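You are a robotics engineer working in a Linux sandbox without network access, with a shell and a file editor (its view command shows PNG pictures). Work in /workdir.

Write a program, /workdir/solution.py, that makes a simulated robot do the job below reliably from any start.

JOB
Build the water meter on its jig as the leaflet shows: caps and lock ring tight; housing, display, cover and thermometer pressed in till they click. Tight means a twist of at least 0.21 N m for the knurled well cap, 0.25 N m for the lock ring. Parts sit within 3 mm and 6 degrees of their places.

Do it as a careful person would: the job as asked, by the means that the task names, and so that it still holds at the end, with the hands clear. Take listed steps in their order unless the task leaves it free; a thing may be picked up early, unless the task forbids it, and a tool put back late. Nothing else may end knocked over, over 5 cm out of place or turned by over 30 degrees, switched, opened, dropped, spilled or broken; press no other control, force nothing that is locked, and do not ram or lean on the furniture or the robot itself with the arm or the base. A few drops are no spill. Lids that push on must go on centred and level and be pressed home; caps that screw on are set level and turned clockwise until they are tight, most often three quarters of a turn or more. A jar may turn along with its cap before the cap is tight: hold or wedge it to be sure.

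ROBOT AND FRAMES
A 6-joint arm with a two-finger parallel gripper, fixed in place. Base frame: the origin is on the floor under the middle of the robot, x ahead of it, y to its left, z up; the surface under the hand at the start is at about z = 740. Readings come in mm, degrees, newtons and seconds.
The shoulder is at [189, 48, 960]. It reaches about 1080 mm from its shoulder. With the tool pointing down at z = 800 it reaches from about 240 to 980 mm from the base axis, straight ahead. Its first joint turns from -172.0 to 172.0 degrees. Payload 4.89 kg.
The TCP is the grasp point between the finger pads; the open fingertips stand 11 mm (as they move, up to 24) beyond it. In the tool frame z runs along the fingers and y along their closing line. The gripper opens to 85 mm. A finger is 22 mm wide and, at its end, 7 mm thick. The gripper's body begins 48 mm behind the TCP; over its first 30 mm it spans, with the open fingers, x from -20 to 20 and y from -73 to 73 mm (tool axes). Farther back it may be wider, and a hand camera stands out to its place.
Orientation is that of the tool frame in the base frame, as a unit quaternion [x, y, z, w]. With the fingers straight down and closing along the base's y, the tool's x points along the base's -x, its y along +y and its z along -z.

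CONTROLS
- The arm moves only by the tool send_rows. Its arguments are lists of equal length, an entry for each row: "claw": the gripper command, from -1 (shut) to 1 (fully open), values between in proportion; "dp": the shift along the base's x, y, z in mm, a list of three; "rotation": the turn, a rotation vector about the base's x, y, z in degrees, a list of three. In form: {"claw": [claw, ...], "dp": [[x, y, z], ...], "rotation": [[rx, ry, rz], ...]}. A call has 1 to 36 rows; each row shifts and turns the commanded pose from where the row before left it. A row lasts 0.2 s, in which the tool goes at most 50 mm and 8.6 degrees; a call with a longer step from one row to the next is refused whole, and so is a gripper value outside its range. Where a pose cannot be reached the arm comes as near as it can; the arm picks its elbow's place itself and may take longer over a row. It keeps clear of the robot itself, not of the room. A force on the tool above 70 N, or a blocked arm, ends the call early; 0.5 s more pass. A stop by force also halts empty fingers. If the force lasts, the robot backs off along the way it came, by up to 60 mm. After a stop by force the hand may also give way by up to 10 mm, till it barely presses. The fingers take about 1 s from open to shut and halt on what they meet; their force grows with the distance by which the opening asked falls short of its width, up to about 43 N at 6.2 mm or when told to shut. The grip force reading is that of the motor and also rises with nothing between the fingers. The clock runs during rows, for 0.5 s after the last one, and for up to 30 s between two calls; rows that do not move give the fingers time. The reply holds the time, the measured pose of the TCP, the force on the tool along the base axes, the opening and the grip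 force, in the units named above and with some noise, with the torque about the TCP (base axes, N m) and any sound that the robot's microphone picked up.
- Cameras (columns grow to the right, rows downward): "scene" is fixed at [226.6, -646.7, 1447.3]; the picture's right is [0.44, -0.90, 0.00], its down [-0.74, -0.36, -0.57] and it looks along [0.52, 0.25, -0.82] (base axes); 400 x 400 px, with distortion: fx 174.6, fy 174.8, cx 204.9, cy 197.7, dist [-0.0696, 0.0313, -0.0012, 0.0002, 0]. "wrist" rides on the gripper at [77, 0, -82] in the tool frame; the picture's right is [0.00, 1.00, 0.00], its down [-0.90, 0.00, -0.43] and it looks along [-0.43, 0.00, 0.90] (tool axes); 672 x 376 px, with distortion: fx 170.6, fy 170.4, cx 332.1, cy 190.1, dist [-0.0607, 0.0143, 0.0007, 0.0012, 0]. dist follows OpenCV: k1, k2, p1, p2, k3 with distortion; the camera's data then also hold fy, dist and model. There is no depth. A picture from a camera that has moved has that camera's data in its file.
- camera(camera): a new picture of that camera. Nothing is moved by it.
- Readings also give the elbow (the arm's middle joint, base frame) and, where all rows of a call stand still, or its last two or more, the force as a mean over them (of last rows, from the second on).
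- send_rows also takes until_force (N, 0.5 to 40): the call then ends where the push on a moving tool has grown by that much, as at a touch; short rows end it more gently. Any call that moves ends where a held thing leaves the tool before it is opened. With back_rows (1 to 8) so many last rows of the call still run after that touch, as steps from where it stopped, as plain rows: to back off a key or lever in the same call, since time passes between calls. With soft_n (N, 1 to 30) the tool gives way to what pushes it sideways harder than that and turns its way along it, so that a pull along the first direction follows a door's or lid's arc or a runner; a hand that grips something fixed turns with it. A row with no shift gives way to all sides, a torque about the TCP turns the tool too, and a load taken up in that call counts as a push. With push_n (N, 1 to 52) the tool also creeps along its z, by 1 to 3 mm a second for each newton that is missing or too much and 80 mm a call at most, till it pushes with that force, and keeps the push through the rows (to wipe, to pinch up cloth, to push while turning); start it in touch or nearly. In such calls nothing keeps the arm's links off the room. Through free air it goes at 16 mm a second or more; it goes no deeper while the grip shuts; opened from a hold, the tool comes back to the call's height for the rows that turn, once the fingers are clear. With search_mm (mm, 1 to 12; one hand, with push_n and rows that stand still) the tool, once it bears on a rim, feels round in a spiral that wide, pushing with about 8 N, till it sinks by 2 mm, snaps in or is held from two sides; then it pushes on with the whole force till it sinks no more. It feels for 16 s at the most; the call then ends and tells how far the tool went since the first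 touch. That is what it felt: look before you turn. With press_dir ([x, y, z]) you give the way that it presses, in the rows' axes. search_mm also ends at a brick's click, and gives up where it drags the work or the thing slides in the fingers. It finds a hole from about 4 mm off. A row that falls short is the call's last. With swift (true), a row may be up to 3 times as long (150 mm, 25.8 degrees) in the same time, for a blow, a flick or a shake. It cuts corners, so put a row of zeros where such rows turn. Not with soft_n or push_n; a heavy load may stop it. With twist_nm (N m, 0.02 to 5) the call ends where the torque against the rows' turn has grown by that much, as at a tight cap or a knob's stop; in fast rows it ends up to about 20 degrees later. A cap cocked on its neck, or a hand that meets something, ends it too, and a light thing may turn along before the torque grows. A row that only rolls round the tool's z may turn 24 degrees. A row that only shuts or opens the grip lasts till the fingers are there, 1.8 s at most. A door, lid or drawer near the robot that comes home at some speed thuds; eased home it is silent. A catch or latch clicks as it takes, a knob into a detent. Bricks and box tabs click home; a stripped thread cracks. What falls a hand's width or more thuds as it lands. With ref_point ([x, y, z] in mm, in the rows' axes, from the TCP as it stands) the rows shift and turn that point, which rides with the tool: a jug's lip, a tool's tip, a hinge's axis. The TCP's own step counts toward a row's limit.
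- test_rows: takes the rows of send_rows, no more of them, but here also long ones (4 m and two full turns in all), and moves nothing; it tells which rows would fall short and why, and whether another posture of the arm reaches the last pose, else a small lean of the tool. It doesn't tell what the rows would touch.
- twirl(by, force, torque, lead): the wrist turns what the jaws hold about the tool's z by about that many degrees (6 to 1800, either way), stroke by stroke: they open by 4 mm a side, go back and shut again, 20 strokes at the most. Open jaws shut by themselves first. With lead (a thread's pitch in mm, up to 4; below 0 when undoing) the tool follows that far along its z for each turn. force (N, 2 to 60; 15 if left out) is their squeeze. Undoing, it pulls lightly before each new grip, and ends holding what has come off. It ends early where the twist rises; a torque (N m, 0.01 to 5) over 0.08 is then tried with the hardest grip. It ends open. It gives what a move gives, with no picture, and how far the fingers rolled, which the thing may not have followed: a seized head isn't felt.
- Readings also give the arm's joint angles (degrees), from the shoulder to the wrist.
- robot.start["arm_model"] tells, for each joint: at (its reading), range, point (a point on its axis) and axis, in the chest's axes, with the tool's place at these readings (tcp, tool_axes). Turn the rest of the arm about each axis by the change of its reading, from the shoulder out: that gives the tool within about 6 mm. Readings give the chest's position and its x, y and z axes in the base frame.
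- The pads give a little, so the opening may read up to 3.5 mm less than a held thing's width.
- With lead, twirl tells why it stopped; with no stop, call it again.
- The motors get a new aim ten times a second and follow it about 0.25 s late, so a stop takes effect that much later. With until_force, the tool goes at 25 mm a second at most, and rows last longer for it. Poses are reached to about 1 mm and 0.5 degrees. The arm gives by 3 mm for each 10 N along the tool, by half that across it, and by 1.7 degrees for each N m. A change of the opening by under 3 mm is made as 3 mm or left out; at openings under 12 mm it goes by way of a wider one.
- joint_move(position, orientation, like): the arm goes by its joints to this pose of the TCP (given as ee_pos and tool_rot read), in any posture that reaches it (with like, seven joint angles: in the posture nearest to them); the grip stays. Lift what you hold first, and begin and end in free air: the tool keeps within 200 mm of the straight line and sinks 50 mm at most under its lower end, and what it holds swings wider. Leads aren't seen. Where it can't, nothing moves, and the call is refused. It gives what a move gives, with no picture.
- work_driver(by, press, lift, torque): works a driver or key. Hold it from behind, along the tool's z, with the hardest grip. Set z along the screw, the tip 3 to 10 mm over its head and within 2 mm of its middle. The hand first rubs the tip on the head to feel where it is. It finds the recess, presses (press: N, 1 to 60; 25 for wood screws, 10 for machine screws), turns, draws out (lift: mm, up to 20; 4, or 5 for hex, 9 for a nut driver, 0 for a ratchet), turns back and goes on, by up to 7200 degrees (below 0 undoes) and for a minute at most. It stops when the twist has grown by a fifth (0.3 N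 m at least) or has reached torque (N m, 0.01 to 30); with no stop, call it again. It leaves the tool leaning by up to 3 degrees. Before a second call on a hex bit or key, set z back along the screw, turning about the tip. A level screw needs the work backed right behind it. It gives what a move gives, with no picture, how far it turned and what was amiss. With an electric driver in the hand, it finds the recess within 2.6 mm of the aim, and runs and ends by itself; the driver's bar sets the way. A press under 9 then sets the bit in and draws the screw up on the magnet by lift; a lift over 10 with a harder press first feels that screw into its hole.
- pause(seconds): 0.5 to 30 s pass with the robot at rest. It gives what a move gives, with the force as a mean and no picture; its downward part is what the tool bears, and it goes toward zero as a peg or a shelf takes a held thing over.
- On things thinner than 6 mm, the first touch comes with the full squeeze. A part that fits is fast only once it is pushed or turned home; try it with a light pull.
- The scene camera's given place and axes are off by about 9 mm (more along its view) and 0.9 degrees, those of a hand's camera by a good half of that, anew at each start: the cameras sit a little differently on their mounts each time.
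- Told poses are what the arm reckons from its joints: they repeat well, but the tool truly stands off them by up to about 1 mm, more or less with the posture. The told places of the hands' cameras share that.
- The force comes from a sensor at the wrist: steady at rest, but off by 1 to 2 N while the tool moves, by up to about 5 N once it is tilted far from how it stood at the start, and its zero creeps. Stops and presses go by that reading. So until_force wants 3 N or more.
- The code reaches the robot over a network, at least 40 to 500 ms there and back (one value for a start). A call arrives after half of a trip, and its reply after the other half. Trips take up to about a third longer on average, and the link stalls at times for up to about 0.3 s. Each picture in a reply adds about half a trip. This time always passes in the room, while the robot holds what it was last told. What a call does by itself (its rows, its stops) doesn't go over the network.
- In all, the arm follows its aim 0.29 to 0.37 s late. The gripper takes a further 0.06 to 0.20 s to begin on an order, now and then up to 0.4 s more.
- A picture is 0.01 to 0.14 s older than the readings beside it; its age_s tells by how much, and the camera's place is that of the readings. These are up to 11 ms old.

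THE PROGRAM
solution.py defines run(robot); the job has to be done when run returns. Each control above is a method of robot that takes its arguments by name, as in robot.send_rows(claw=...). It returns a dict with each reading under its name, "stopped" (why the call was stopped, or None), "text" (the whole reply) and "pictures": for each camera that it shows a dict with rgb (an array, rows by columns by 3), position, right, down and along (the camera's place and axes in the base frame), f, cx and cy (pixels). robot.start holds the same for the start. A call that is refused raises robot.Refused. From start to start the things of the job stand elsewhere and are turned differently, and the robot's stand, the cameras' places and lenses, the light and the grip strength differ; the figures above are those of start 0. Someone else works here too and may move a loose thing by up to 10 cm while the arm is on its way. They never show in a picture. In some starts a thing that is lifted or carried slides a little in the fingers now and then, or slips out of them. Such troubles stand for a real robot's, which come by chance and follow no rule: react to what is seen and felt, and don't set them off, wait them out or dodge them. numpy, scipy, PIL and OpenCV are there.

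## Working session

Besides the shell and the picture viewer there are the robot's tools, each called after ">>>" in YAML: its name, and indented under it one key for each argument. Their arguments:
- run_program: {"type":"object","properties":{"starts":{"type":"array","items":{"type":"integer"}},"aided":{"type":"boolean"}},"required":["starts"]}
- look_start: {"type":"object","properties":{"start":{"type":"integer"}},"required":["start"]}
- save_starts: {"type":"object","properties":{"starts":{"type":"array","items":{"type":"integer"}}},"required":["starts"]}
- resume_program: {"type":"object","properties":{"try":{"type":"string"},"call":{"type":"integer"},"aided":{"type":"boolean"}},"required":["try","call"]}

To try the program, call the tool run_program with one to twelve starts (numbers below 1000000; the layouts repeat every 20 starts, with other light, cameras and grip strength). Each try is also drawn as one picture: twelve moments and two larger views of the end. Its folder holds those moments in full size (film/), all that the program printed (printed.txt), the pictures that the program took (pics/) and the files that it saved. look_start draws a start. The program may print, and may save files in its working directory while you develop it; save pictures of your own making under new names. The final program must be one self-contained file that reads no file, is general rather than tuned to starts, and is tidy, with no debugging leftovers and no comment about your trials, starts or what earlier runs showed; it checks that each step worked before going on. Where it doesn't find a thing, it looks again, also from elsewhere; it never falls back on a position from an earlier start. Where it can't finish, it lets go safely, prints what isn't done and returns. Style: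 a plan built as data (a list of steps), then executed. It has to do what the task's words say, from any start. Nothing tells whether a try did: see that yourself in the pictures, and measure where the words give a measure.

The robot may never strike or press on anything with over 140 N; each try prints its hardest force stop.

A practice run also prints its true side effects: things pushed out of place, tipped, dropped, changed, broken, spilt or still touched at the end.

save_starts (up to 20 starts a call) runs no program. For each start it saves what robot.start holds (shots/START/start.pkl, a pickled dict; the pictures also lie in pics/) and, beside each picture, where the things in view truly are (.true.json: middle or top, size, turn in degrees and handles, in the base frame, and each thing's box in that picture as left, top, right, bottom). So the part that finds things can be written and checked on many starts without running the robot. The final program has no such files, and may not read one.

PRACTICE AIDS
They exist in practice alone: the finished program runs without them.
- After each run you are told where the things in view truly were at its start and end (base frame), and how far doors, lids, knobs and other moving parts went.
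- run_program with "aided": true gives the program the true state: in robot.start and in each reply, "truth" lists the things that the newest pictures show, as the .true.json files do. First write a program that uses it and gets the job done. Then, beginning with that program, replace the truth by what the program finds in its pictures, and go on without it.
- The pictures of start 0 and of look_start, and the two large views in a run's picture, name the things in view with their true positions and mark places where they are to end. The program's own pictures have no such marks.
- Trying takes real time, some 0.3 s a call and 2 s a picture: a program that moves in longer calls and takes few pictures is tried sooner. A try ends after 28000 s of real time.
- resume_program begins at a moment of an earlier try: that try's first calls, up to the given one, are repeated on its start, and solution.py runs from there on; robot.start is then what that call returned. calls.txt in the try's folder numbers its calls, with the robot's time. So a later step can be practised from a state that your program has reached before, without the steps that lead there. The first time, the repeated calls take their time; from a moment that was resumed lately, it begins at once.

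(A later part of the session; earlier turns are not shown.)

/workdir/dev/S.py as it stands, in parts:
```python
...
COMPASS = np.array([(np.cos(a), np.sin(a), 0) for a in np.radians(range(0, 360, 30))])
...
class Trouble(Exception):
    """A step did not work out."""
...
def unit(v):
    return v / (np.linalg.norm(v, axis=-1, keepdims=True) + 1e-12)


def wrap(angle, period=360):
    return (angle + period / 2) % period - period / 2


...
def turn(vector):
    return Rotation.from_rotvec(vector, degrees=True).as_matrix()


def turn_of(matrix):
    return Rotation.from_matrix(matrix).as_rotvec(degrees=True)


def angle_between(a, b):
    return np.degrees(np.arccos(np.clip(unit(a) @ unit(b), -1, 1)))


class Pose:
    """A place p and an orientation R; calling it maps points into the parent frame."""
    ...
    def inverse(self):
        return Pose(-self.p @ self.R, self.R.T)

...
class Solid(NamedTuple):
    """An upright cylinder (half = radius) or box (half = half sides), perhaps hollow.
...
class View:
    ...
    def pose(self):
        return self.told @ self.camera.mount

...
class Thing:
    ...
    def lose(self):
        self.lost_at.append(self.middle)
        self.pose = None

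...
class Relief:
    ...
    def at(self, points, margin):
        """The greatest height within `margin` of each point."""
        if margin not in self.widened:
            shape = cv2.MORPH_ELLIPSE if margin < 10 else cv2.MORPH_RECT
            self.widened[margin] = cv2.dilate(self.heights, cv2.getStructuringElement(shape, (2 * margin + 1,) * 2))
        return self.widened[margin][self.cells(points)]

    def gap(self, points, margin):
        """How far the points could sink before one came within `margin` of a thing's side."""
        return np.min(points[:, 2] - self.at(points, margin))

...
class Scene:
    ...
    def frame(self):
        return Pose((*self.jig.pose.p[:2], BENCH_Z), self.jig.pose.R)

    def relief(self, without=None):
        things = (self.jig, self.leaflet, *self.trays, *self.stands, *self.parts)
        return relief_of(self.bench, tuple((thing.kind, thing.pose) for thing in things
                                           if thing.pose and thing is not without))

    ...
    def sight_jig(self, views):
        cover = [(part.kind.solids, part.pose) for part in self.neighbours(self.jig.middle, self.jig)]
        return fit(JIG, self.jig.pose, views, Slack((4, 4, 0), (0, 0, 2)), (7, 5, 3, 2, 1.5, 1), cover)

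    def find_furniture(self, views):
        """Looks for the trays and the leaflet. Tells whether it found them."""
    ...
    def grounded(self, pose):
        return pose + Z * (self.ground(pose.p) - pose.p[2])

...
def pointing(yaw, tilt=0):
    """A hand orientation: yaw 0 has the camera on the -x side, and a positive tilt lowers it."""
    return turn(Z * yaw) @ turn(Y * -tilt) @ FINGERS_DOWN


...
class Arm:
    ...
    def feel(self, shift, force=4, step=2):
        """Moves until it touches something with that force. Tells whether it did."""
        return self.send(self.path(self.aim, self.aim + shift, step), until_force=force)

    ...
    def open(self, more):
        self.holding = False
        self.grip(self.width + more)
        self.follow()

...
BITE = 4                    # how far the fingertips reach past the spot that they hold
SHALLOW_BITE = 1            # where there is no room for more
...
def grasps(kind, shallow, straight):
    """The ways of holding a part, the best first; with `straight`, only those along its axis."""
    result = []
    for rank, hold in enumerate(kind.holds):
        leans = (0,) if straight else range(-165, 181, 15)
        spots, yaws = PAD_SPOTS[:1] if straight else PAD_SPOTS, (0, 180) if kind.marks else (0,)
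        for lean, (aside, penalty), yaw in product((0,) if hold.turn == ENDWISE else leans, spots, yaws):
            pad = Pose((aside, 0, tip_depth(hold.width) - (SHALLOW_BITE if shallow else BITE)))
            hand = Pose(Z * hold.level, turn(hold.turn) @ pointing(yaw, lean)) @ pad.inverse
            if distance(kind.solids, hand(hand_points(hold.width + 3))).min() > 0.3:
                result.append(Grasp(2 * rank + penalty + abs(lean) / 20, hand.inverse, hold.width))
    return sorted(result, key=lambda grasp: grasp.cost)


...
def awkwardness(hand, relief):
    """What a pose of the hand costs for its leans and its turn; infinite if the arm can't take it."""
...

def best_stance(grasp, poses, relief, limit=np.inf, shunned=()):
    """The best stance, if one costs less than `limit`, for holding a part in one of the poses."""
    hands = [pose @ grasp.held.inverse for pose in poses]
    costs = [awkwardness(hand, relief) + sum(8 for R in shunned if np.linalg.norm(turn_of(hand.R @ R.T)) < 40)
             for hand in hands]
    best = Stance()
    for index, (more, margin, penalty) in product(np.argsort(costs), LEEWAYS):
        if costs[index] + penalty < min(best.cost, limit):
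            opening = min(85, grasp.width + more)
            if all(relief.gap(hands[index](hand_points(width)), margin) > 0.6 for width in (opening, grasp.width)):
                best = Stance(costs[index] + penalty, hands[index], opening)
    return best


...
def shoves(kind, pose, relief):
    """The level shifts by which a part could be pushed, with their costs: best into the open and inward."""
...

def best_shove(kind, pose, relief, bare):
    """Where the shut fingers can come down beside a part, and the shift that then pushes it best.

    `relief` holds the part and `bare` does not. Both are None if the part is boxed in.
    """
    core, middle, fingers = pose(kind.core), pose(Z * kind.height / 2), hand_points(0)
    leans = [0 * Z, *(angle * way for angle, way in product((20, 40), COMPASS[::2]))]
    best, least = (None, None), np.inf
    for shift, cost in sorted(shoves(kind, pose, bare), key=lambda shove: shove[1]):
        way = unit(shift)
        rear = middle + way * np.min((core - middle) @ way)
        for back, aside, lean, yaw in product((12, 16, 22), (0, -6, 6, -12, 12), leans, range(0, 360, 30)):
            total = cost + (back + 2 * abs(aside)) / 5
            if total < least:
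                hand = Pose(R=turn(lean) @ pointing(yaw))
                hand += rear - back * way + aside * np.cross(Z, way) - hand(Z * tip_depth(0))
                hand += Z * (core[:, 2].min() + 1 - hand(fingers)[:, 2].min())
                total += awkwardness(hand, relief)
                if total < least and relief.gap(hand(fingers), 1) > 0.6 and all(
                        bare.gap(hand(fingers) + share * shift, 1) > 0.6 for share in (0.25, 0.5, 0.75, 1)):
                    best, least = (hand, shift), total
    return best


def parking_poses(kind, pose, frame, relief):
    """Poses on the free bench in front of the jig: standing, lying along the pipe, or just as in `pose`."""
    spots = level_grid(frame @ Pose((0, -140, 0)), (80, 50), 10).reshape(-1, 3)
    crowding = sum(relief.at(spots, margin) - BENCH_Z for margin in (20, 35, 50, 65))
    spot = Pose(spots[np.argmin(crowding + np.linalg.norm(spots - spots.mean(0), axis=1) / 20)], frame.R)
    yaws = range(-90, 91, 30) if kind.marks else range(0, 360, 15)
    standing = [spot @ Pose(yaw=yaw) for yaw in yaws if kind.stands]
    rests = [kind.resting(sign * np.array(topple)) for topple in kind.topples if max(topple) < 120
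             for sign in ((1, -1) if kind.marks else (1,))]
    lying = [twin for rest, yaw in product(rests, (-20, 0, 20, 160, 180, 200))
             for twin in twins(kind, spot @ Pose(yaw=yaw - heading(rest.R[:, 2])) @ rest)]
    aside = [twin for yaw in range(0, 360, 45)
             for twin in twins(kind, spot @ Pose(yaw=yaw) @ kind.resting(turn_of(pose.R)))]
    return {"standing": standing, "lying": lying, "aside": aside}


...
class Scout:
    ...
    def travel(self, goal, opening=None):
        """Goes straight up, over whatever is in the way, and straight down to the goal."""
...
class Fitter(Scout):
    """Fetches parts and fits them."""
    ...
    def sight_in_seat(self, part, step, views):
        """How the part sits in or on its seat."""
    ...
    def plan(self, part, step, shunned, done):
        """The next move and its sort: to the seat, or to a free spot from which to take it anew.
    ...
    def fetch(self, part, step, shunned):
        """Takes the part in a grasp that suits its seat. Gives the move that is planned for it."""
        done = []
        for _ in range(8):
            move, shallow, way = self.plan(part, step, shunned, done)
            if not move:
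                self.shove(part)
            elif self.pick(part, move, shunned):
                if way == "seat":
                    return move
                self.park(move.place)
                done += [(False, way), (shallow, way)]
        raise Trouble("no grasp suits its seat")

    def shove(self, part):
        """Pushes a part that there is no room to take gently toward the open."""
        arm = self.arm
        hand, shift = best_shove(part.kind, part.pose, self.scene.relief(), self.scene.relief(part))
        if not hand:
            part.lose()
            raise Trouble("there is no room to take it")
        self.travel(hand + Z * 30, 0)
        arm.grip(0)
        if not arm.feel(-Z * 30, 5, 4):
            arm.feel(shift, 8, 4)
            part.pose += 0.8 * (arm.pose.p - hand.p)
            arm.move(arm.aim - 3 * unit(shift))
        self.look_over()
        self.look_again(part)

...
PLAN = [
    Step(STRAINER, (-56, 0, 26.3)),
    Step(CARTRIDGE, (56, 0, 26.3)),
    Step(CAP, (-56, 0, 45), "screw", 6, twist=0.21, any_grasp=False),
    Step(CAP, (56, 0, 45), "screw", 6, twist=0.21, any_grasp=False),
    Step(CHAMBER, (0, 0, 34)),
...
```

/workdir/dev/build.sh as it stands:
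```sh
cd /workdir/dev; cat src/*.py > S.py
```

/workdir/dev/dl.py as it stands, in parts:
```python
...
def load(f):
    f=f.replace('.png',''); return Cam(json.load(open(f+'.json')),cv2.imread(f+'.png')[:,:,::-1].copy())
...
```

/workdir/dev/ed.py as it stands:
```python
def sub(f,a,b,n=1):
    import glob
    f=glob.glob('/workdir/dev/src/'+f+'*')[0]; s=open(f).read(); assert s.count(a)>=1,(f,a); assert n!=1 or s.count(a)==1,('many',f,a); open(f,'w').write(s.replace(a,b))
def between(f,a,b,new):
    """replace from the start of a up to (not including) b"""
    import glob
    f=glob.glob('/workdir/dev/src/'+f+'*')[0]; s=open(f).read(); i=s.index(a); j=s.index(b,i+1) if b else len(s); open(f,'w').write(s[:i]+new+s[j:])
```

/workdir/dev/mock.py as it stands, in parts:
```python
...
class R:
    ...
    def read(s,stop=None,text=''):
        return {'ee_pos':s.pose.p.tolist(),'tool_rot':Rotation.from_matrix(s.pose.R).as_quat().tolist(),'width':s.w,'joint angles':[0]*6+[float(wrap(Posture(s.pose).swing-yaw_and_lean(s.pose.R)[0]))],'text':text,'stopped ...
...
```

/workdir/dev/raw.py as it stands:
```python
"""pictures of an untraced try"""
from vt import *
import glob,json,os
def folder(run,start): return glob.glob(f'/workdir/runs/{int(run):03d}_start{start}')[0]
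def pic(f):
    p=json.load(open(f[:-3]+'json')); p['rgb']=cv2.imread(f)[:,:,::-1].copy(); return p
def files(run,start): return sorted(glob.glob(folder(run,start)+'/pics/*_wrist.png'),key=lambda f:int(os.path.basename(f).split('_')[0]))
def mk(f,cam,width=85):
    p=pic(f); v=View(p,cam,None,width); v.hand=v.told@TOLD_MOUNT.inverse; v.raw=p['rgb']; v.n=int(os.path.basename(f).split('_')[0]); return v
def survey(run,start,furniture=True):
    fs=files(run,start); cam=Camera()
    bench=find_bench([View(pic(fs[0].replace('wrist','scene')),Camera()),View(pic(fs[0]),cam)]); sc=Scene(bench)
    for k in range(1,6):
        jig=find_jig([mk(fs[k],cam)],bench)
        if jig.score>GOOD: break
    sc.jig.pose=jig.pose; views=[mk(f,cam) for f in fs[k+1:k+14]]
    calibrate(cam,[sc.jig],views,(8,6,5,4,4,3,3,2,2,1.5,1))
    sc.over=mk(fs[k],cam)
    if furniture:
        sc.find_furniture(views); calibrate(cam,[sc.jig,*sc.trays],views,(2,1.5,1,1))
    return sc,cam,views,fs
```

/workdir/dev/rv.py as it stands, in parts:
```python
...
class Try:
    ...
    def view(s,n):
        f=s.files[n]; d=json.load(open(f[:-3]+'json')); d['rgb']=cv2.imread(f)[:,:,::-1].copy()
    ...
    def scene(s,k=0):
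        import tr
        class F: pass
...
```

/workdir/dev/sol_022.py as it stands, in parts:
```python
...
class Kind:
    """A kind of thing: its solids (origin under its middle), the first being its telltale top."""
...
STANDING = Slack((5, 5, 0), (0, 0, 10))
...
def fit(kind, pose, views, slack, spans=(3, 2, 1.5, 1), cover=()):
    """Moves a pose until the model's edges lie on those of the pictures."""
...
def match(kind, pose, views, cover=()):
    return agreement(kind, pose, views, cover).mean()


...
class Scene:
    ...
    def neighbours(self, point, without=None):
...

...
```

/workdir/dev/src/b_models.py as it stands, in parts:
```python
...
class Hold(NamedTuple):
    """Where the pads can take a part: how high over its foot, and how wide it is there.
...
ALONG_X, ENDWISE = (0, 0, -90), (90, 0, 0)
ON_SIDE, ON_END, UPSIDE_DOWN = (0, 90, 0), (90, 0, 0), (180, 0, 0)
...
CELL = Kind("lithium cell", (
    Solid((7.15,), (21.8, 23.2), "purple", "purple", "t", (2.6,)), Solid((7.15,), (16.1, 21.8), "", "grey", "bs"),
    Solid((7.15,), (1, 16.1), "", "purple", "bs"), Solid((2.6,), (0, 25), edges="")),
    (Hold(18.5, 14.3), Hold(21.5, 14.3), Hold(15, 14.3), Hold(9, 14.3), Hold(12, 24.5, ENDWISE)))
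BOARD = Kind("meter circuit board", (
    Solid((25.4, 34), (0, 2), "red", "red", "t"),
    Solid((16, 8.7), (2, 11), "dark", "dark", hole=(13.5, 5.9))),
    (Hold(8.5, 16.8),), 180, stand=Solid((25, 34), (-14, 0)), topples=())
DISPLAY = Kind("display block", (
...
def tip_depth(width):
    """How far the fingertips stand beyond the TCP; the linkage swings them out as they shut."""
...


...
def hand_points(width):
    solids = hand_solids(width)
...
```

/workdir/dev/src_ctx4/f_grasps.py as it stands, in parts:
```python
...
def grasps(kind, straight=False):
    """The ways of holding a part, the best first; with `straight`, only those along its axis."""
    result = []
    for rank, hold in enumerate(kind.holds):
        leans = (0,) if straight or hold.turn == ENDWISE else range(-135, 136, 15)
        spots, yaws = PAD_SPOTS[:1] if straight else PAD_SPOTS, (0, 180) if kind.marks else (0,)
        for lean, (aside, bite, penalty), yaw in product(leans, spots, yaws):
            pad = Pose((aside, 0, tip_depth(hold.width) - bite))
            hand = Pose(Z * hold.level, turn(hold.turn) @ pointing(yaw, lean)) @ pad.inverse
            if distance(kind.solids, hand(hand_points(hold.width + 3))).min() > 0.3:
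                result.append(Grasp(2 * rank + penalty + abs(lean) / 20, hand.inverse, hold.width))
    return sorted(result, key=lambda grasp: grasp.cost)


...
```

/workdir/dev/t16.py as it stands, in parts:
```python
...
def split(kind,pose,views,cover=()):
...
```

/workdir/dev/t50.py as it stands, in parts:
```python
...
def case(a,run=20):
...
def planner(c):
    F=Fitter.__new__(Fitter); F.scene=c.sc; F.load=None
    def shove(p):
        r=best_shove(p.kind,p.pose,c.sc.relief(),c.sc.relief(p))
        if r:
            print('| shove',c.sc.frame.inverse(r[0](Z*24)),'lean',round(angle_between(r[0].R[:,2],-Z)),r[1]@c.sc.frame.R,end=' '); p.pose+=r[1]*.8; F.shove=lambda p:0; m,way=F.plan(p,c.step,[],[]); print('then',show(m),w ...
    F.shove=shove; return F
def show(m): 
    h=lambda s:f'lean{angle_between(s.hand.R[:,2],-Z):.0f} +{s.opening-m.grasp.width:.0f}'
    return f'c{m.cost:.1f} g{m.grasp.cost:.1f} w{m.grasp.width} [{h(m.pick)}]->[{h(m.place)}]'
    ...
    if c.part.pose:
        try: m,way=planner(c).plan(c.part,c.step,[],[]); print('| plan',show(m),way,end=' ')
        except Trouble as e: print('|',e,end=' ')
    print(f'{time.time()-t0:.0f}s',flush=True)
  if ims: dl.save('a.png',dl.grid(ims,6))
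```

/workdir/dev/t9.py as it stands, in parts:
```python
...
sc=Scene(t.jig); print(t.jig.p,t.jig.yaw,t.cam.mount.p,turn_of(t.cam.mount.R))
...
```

```bash
cd /workdir/dev; python3 - <<'E'
from ed import *
between('f','def best_shove(','def parking_poses(','''def best_shove(kind, pose, relief, bare, shunned):
    """Where the shut fingers can come down behind or on a part, and the shift that then moves it best.

    `relief` holds the part and `bare` does not. Both are None if the part is boxed in.
    """
    core, middle, fingers = pose(kind.core), pose(Z * kind.height / 2), hand_points(0)
    crown = core[np.argmax(core[:, 2] - np.linalg.norm(core - middle, axis=1) / 10)] + Z * 0.5
    hands = []
    for angle, way, yaw in [*product((0,), (X,), range(0, 360, 30)), *product((20, 40, 55), COMPASS, range(0, 360, 45))]:
        hand = Pose(R=turn(angle * way) @ pointing(yaw))
        tips = hand(fingers)
        hands.append(hand - tips[tips[:, 2] < tips[:, 2].min() + 0.5].mean(0))
    hands = [(awkwardness(hand + middle, relief) + disfavour(hand, shunned), hand) for hand in hands]
    best, least = (None, None), np.inf
    for shift, cost in sorted(shoves(kind, pose, bare), key=lambda shove: shove[1]):
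        way = unit(shift)
        rear = np.r_[(middle + way * np.min((core - middle) @ way))[:2], core[:, 2].min() + 1]
        spots = [((back + 2 * abs(aside)) / 5, rear - back * way + aside * np.cross(Z, way), relief)
                 for back, aside in product((12, 16, 22), (0, -5, 5))]
        for (extra, spot, round_it), (awkward, hand) in product([*spots, (8, crown, bare)], hands):
            if cost + extra + awkward < least and round_it.gap(hand(fingers) + spot, 1) > 0.6 and all(
                    bare.gap(hand(fingers) + spot + share * shift, 1) > 0.6 for share in (0.25, 0.5, 0.75, 1)):
                best, least = (hand + spot, shift), cost + extra + awkward
    return best


''')
sub('f','''    costs = [awkwardness(hand, relief) + sum(8 for R in shunned if np.linalg.norm(turn_of(hand.R @ R.T)) < 40)
             for hand in hands]
''','''    costs = [awkwardness(hand, relief) + disfavour(hand, shunned) for hand in hands]
''')
sub('f','''def best_stance(''','''def disfavour(hand, shunned):
    """The cost of turning the hand much as it was turned in tries that failed."""
    return sum(8 for R in shunned if np.linalg.norm(turn_of(hand.R @ R.T)) < 40)


def best_stance(''')
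sub('f','''            pad = Pose((aside, 0, tip_depth(hold.width) - (SHALLOW_BITE if shallow else BITE)))
''','''            pad = Pose((aside, 0, tip_depth(hold.width) - bite))
''')
sub('f','''        leans = (0,) if straight''','''        bite = max(SHALLOW_BITE, hold.level - kind.height + 3) if shallow else BITE
        leans = (0,) if straight''')
sub('g','self.shove(part)','self.shove(part, shunned)')
between('g','    def shove(self, part):','        self.travel(hand + Z * 30, 0)','''    def shove(self, part, shunned):
        """Pushes or drags a part that there is no room to take gently toward the open."""
        arm = self.arm
        hand, shift = best_shove(part.kind, part.pose, self.scene.relief(), self.scene.relief(part), shunned)
        if not hand:
            part.lose()
            raise Trouble("there is no room to take it")
        shunned.append(hand.R)
''')
sub('g','''        if not arm.feel(-Z * 30, 5, 4):
''','''        arm.feel(-Z * 30, 4, 3)
        if arm.pose.p[2] < hand.p[2] + 3:
''')
sub('b','''    Solid((25.4, 34), (0, 2), "red", "red", "t"),''','''    Solid((25.4, 34), (0, 2), "red", "red", "tb"),''')
sub('b','''    (Hold(8.5, 16.8),), 180, stand=Solid((25, 34), (-14, 0)), topples=())''','''    (Hold(8.5, 16.8), Hold(1, 50.8, ALONG_X), Hold(1, 68)), 180, stand=Solid((25, 34), (-14, 0)),
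    topples=((65, 0, 0), (0, 65, 0), UPSIDE_DOWN))''')
E
sh build.sh; python3 - <<'E'
import re
s=open('/workdir/dev/t50.py').read()
i=s.index('    def shove(p):'); j=s.index('def show(m)')
s=s[:i]+'''    return F
'''+s[j:]
i=s.index("        try: m,way=planner"); j=s.index("    print(f'{time.time()-t0")
s=s[:i]+'''        F=planner(c); p=c.part
        for _ in range(2):
            m,sh,way=F.plan(p,c.step,[],[])
            if m: print('| plan',show(m),sh,way,end=' '); break
            t1=time.time(); h,sft=best_shove(k,p.pose,sc.relief(),sc.relief(p),[])
            if not h: print('| no shove',end=' '); break
            print('| shove',sc.frame.inverse(h(Z*24)),'lean',round(angle_between(h.R[:,2],-Z)),sft@sc.frame.R,f'{time.time()-t1:.0f}s',end=' '); p.pose=sc.grounded(p.pose+sft*.8) if p.pose.tilt<2 else p.pose+sft*.8
'''+s[j:]
open('/workdir/dev/t50.py','w').write(s)
E
python3 t50.py ip 21:164:MAGNET:445 21:175:CELL:614 21:168:BOARD:565 21:170:SEAL:299 21:162:CHAMBER:314 21:179:CAP:136
```

```text
21:164:MAGNET:445 true [ 41.8 -28.8  18. ] 0 | #460 off32 | 0.55 e15 t0 | 0.12 e38 t10 | 0.05 e30 t90 | shove [ 19.7 -31.7  29. ] lean 40 [-10.4 -38.6   0. ] 1s | plan c3.3 g2.3 w17.2 [lean0 +14]->[lean0 +10] False seat 20s
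21:175:CELL:614 true [ 39.4 -28.5  27. ] 0 | #623 off1 | 0.69 e1 t0 | no shove 39s
21:168:BOARD:565 true [ 93.9 -91.3   5. ] 180 | #608 off1 | 0.71 e1 t180 | 0.06 e36 t0 | 0.05 e27 t65 | plan c14.5 g10.2 w50.8 [lean15 +7]->[lean15 +14] False aside 13s
21:170:SEAL:299 true [-416.  -127.2   10. ] 161 | #318 off2 | 0.60 e18 t18 | 0.03 e32 t0 | 0.02 e38 t0 | plan c4.9 g2.3 w49.6 [lean18 +14]->[lean0 +14] False standing 1s
21:162:CHAMBER:314 true [-166.5 -104.2   23. ] 90 | #362 off1 | 0.56 e1 t90 | 0.08 e15 t0 | 0.06 e26 t0 | plan c6.3 g4.0 w38 [lean15 +14]->[lean0 +14] False lying 11s
21:179:CAP:136 true [-214.1  -20.3   20. ] 90 | #244 off4 | 0.39 e2 t90 | 0.13 e33 t170 | 0.10 e31 t0 | plan c4.8 g4.5 w30.6 [lean0 +14]->[lean0 +14] False lying 7s
```

```bash
cd /workdir/dev; cat > t68.py <<'E'
from t50 import *
np.set_printoptions(precision=1)
a='21:175:CELL:614'; c=case(a); sc=c.sc; p=c.part; p.pose=Pose(*pickle.load(open(f'/tmp/pose_{a}.pkl','rb')))
R,B=sc.relief(),sc.relief(p)
print([( (s@sc.frame.R).round().tolist()[:2],round(cst)) for s,cst in shoves(p.kind,p.pose,B)])
core=p.pose(CELL.core); mid=p.middle; crown=core[np.argmax(core[:,2]-np.linalg.norm(core-mid,axis=1)/10)]; print(sc.frame.inverse(crown)); fingers=hand_points(0); out=[]
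for angle,way,yaw in product((20,40,55,65),COMPASS,range(0,360,15)):
    hand=Pose(R=turn(angle*way)@pointing(yaw)); tips=hand(fingers); hand=hand-tips[tips[:,2]<tips[:,2].min()+.5].mean(0)+crown
    pts=hand(fingers); g=pts[:,2]-B.at(pts,1)
    out.append((g.min(),angle,awkwardness(hand,R),hand.R[:,2]@sc.frame.R,sc.frame.inverse(pts[g.argmin()])))
for o in sorted([o for o in out if o[2]<1e3],key=lambda o:-o[0])[:5]: print(o)
a='21:168:BOARD:565'; c=case(a); sc=c.sc; p=c.part; p.pose=Pose(*pickle.load(open(f'/tmp/pose_{a}.pkl','rb'))); F=planner(c); done=[]
for _ in range(4):
    m,sh,way=F.plan(p,c.step,[],done)
    if not m: print('none'); break
    p.pose=m.place.hand@m.grasp.held; print(show(m),sh,way,sc.frame.inverse(p.pose.p),p.pose.tilt); done+=[(False,way),(sh,way)]
    if way=='lying': p.pose=sc.grounded(Pose(p.pose.p,yaw=p.pose.yaw))
    if way=='seat': break
E
python3 t68.py
```

```text
[([-28.0, -28.0], 4), ([-14.0, -14.0], 22), ([-10.0, -39.0], -10), ([-5.0, -19.0], 10), ([10.0, -39.0], -8), ([5.0, -19.0], 8), ([28.0, -28.0], -2), ([14.0, -14.0], 2), ([39.0, -10.0], 3), ([19.0, -5.0], 8), ([39.0, 10.0], 16), ([19.0, 5.0], 16)]
[ 39.9 -27.5  37.2]
(np.float64(-16.309498473065787), 20, np.float64(4.258112235697383), array([-0.1, -0.3, -0.9]), array([ 29.3, -22.2,  80.1]))
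(np.float64(-16.309498473065787), 20, np.float64(5.100584917088682), array([-0.1, -0.3, -0.9]), array([ 29.3, -22.2,  80.1]))
(np.float64(-23.41967342222995), 20, np.float64(4.025564034014921), array([ 0.1, -0.3, -0.9]), array([30.5, -5.7, 72.4]))
(np.float64(-23.41967342222995), 20, np.float64(4.573253305875746), array([ 0.1, -0.3, -0.9]), array([30.5, -5.7, 72.4]))
(np.float64(-24.33381435388833), 20, np.float64(4.4721420128986), array([ 0.1,  0.3, -0.9]), array([ 55.6, -15.1,  43.1]))
c14.5 g10.2 w50.8 [lean15 +7]->[lean15 +14] False aside [   0. -140.   11.] 179.99988540334746
c11.0 g10.2 w50.8 [lean15 +14]->[lean15 +14] True aside [  -0. -140.   11.] 179.99988540334746
none
```

```bash
cd /workdir/dev; python3 - <<'E'
from ed import *
sub('b','topples=((65, 0, 0), (0, 65, 0), UPSIDE_DOWN))','topples=((72, 0, 0), UPSIDE_DOWN))')
E
sh build.sh; sed -i '3,11d' t68.py; head -4 t68.py; python3 t68.py
```

```text
from t50 import *
np.set_printoptions(precision=1)
a='21:168:BOARD:565'; c=case(a); sc=c.sc; p=c.part; p.pose=Pose(*pickle.load(open(f'/tmp/pose_{a}.pkl','rb'))); F=planner(c); done=[]
for _ in range(4):
c21.7 g10.3 w50.8 [lean60 +10]->[lean48 +14] False lying [   4.9 -141.8   32.2] 72.00000008088325
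c0.7 g0.0 w16.8 [lean0 +14]->[lean0 +14] False seat [  0.    0.  111.4] 0.00011459665254114654
```

```bash
cd /workdir/dev; cat > t69.py <<'E'
"""old against new model on the logged pick/check pictures"""
from rv import *
import importlib.util,collections
sp=importlib.util.spec_from_file_location('O','sol_022.py'); O=importlib.util.module_from_spec(sp); sys.modules['O']=O; sp.loader.exec_module(O)
res=collections.defaultdict(list)
for start in (161,162,163,164,166,168,170,171,173,175,176,179):
    t=Try(21,start); st=sorted(glob.glob(t.d+'/state_*.pkl'))
    for name in sys.argv[1:]:
        k=getattr(S,name); old=Kind('o',tuple(Solid(*s) for s in getattr(O,name).solids))
        for n,e in t.meta.items():
            for kn,p,R,base in e['fits'][:1]:
                if kn==k.name and base and e['tag'].split()[-1] in('pick','check'):
                    sc=t.scene(max(i for i,f in enumerate(st) if int(f[-8:-4])<=n)); pose=Pose(p,R); v=t.view(n)
                    cover=[(x.kind.solids,x.pose) for x in sc.neighbours(pose.p) if x.kind is not k]
                    r=[match(m,fit(m,pose,[v],STANDING,cover=cover),[v],cover) for m in (old,k)]
                    if r[0]>.15: res[name,e['tag'].split()[-1]].append(r)
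for k,v in res.items(): v=np.array(v); print(k,len(v),'mean',v.mean(0).round(2),'min',v.min(0).round(2))
E
python3 t69.py BOARD CHAMBER
```

```text
('BOARD', 'pick') 14 mean [0.6 0.6] min [0.3 0.3]
('BOARD', 'check') 7 mean [0.7 0.7] min [0.5 0.6]
('CHAMBER', 'pick') 23 mean [0.7 0.8] min [0.2 0.2]
('CHAMBER', 'check') 9 mean [0.7 0.7] min [0.6 0.6]
```

```bash
cd /workdir/dev; cat > t70.py <<'E'
from raw import *
sc,cam,views,fs=survey(22,309); fr=sc.frame; old=[t.pose for t in sc.trays]
sc.parts=[Thing(s.kind,sc.frame@Pose(s.seat),True) for s in PLAN[:13]]
V=[mk(f,cam) for f in fs[105:118]]
for i in (57,61,75): print('single',fr.inverse(sc.sight_jig([mk(fs[i],cam,30)]).p))
p=sc.sight_jig(V); print(fr.inverse(p.p),wrap(p.yaw-fr.yaw)); sc.shift(sc.jig,p); print(sc.find_furniture(V),[(t.pose.p-o.p,round(t.pose.yaw-o.yaw,2)) for t,o in zip(sc.trays,old)])
F=Fitter.__new__(Fitter); F.scene=sc
for g in ([75],[76,77,78]):
    f=F.sight_in_seat(Thing(CELL),PLAN[13],[mk(fs[i],cam,23 if len(g)==1 else 85) for i in g]); print(f.score,sc.frame.inverse(f.pose.p))
from rv import Try
t=Try(21,166); sc=t.scene(6); sc.trays=sc.trays; old=[x.pose for x in sc.trays]
V=[t.view(m) for m,e in t.meta.items() if 390<m<417]; print(len(V),sc.find_furniture(V),[(x.pose.p-o.p,round(x.pose.yaw-o.yaw,2)) for x,o in zip(sc.trays,old)],sc.frame.inverse(sc.sight_jig(V).p))
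E
python3 t70.py; python3 mock.py 22 304 bearings; tail -22 /tmp/mock/x_start304/trace.txt | cut -c1-120
```

```text
single [-1.   -3.36 -0.  ]
single [-1.04 -3.38 -0.  ]
single [-0.88 -3.7  -0.  ]
[-1.2  -3.18 -0.  ] -0.34177105011968933
True [(array([-0.06, -0.14,  0.  ]), np.float64(0.06)), (array([-0.23,  0.15, -0.  ]), np.float64(0.13))]
0.5702943616193396 [  0.23 -27.44  84.26]
0.6403183995847925 [  0.51 -26.94  83.87]
13 True [(array([-0.1,  0.2, -0. ]), np.float64(-0.0)), (array([-0.1,  0. ,  0. ]), np.float64(0.03))] [ 0.1 -0.5  0. ]
['22', '304', 'bearings'] 63 s 
part mesh strainer [-226.3   74.8    0. ] y0 t0.0
part non-return cartridge [-252.3   30.1    4. ] y0 t0.0
part knurled well cap [-394.   -12.5    4. ] y0 t0.0
part knurled well cap [-394.7   62.1    0. ] y0 t0.0
part measuring chamber [-190.4  -72.     4. ] y0 t0.0
part impeller [-213.1  -12.1    4. ] y0 t0.0
part bowl seal [-385.6 -169.3   10. ] y0 t0.0
part drive magnet [ 279.7 -187.2    4. ] y0 t0.0
part sealing bell [-279.4 -126.8    4. ] y0 t0.0
part lock ring [-315.2  -30.6    4. ] y0 t0.0
part shield ring [209.8 -37.7   4. ] y0 t0.0
part head housing [290.9 -10.7   4. ] y2 t0.0
part lithium cell [ 376.6 -192.7    4. ] y0 t0.0
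part lithium cell [ 134.4 -152.7   -0. ] y0 t0.0
part meter circuit board [ 385.4 -132.6   14. ] y2 t0.0
part display block [ 126.2 -101.7   -0. ] y100 t0.0
part plug-in thermometer [ 298.6 -128.4   10.1] y-12 t86.9
part head cover [380.9  -7.6   4. ] y2 t0.0
part thermometer holder [ 221.6 -162.4    4. ] y0 t0.0
stand_clear
 #42 t22 2r [ 267.7 -130.4   91.3] F [0 0 0] Tz 0.7 w 85.0 q -107 
 #43 t23 14r [   0. -200.  260.] F [0 0 0] Tz 0.7 w 85.0 q 1 
```

```bash
cd /workdir/dev; sh build.sh; wc S.py; awk 'length>120 {print FILENAME": "FNR": "length}' S.py; ls /workdir/runs | tail -15
```

```text
 1861 10876 88930 S.py
S.py: 1332: 121
021_start175
021_start176
021_start179
022_start300
022_start301
022_start302
022_start303
022_start304
022_start305
022_start306
022_start307
022_start308
022_start309
022_start310
022_start311
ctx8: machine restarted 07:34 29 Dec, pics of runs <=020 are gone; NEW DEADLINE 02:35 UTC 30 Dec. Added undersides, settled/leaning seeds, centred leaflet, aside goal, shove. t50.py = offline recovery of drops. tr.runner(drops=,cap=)
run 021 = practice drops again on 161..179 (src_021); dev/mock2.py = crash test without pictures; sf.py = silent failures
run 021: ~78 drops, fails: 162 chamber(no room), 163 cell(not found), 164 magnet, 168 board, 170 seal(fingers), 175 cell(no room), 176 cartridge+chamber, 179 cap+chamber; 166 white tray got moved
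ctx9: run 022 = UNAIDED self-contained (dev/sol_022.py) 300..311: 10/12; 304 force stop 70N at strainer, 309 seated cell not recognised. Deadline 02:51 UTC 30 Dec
```

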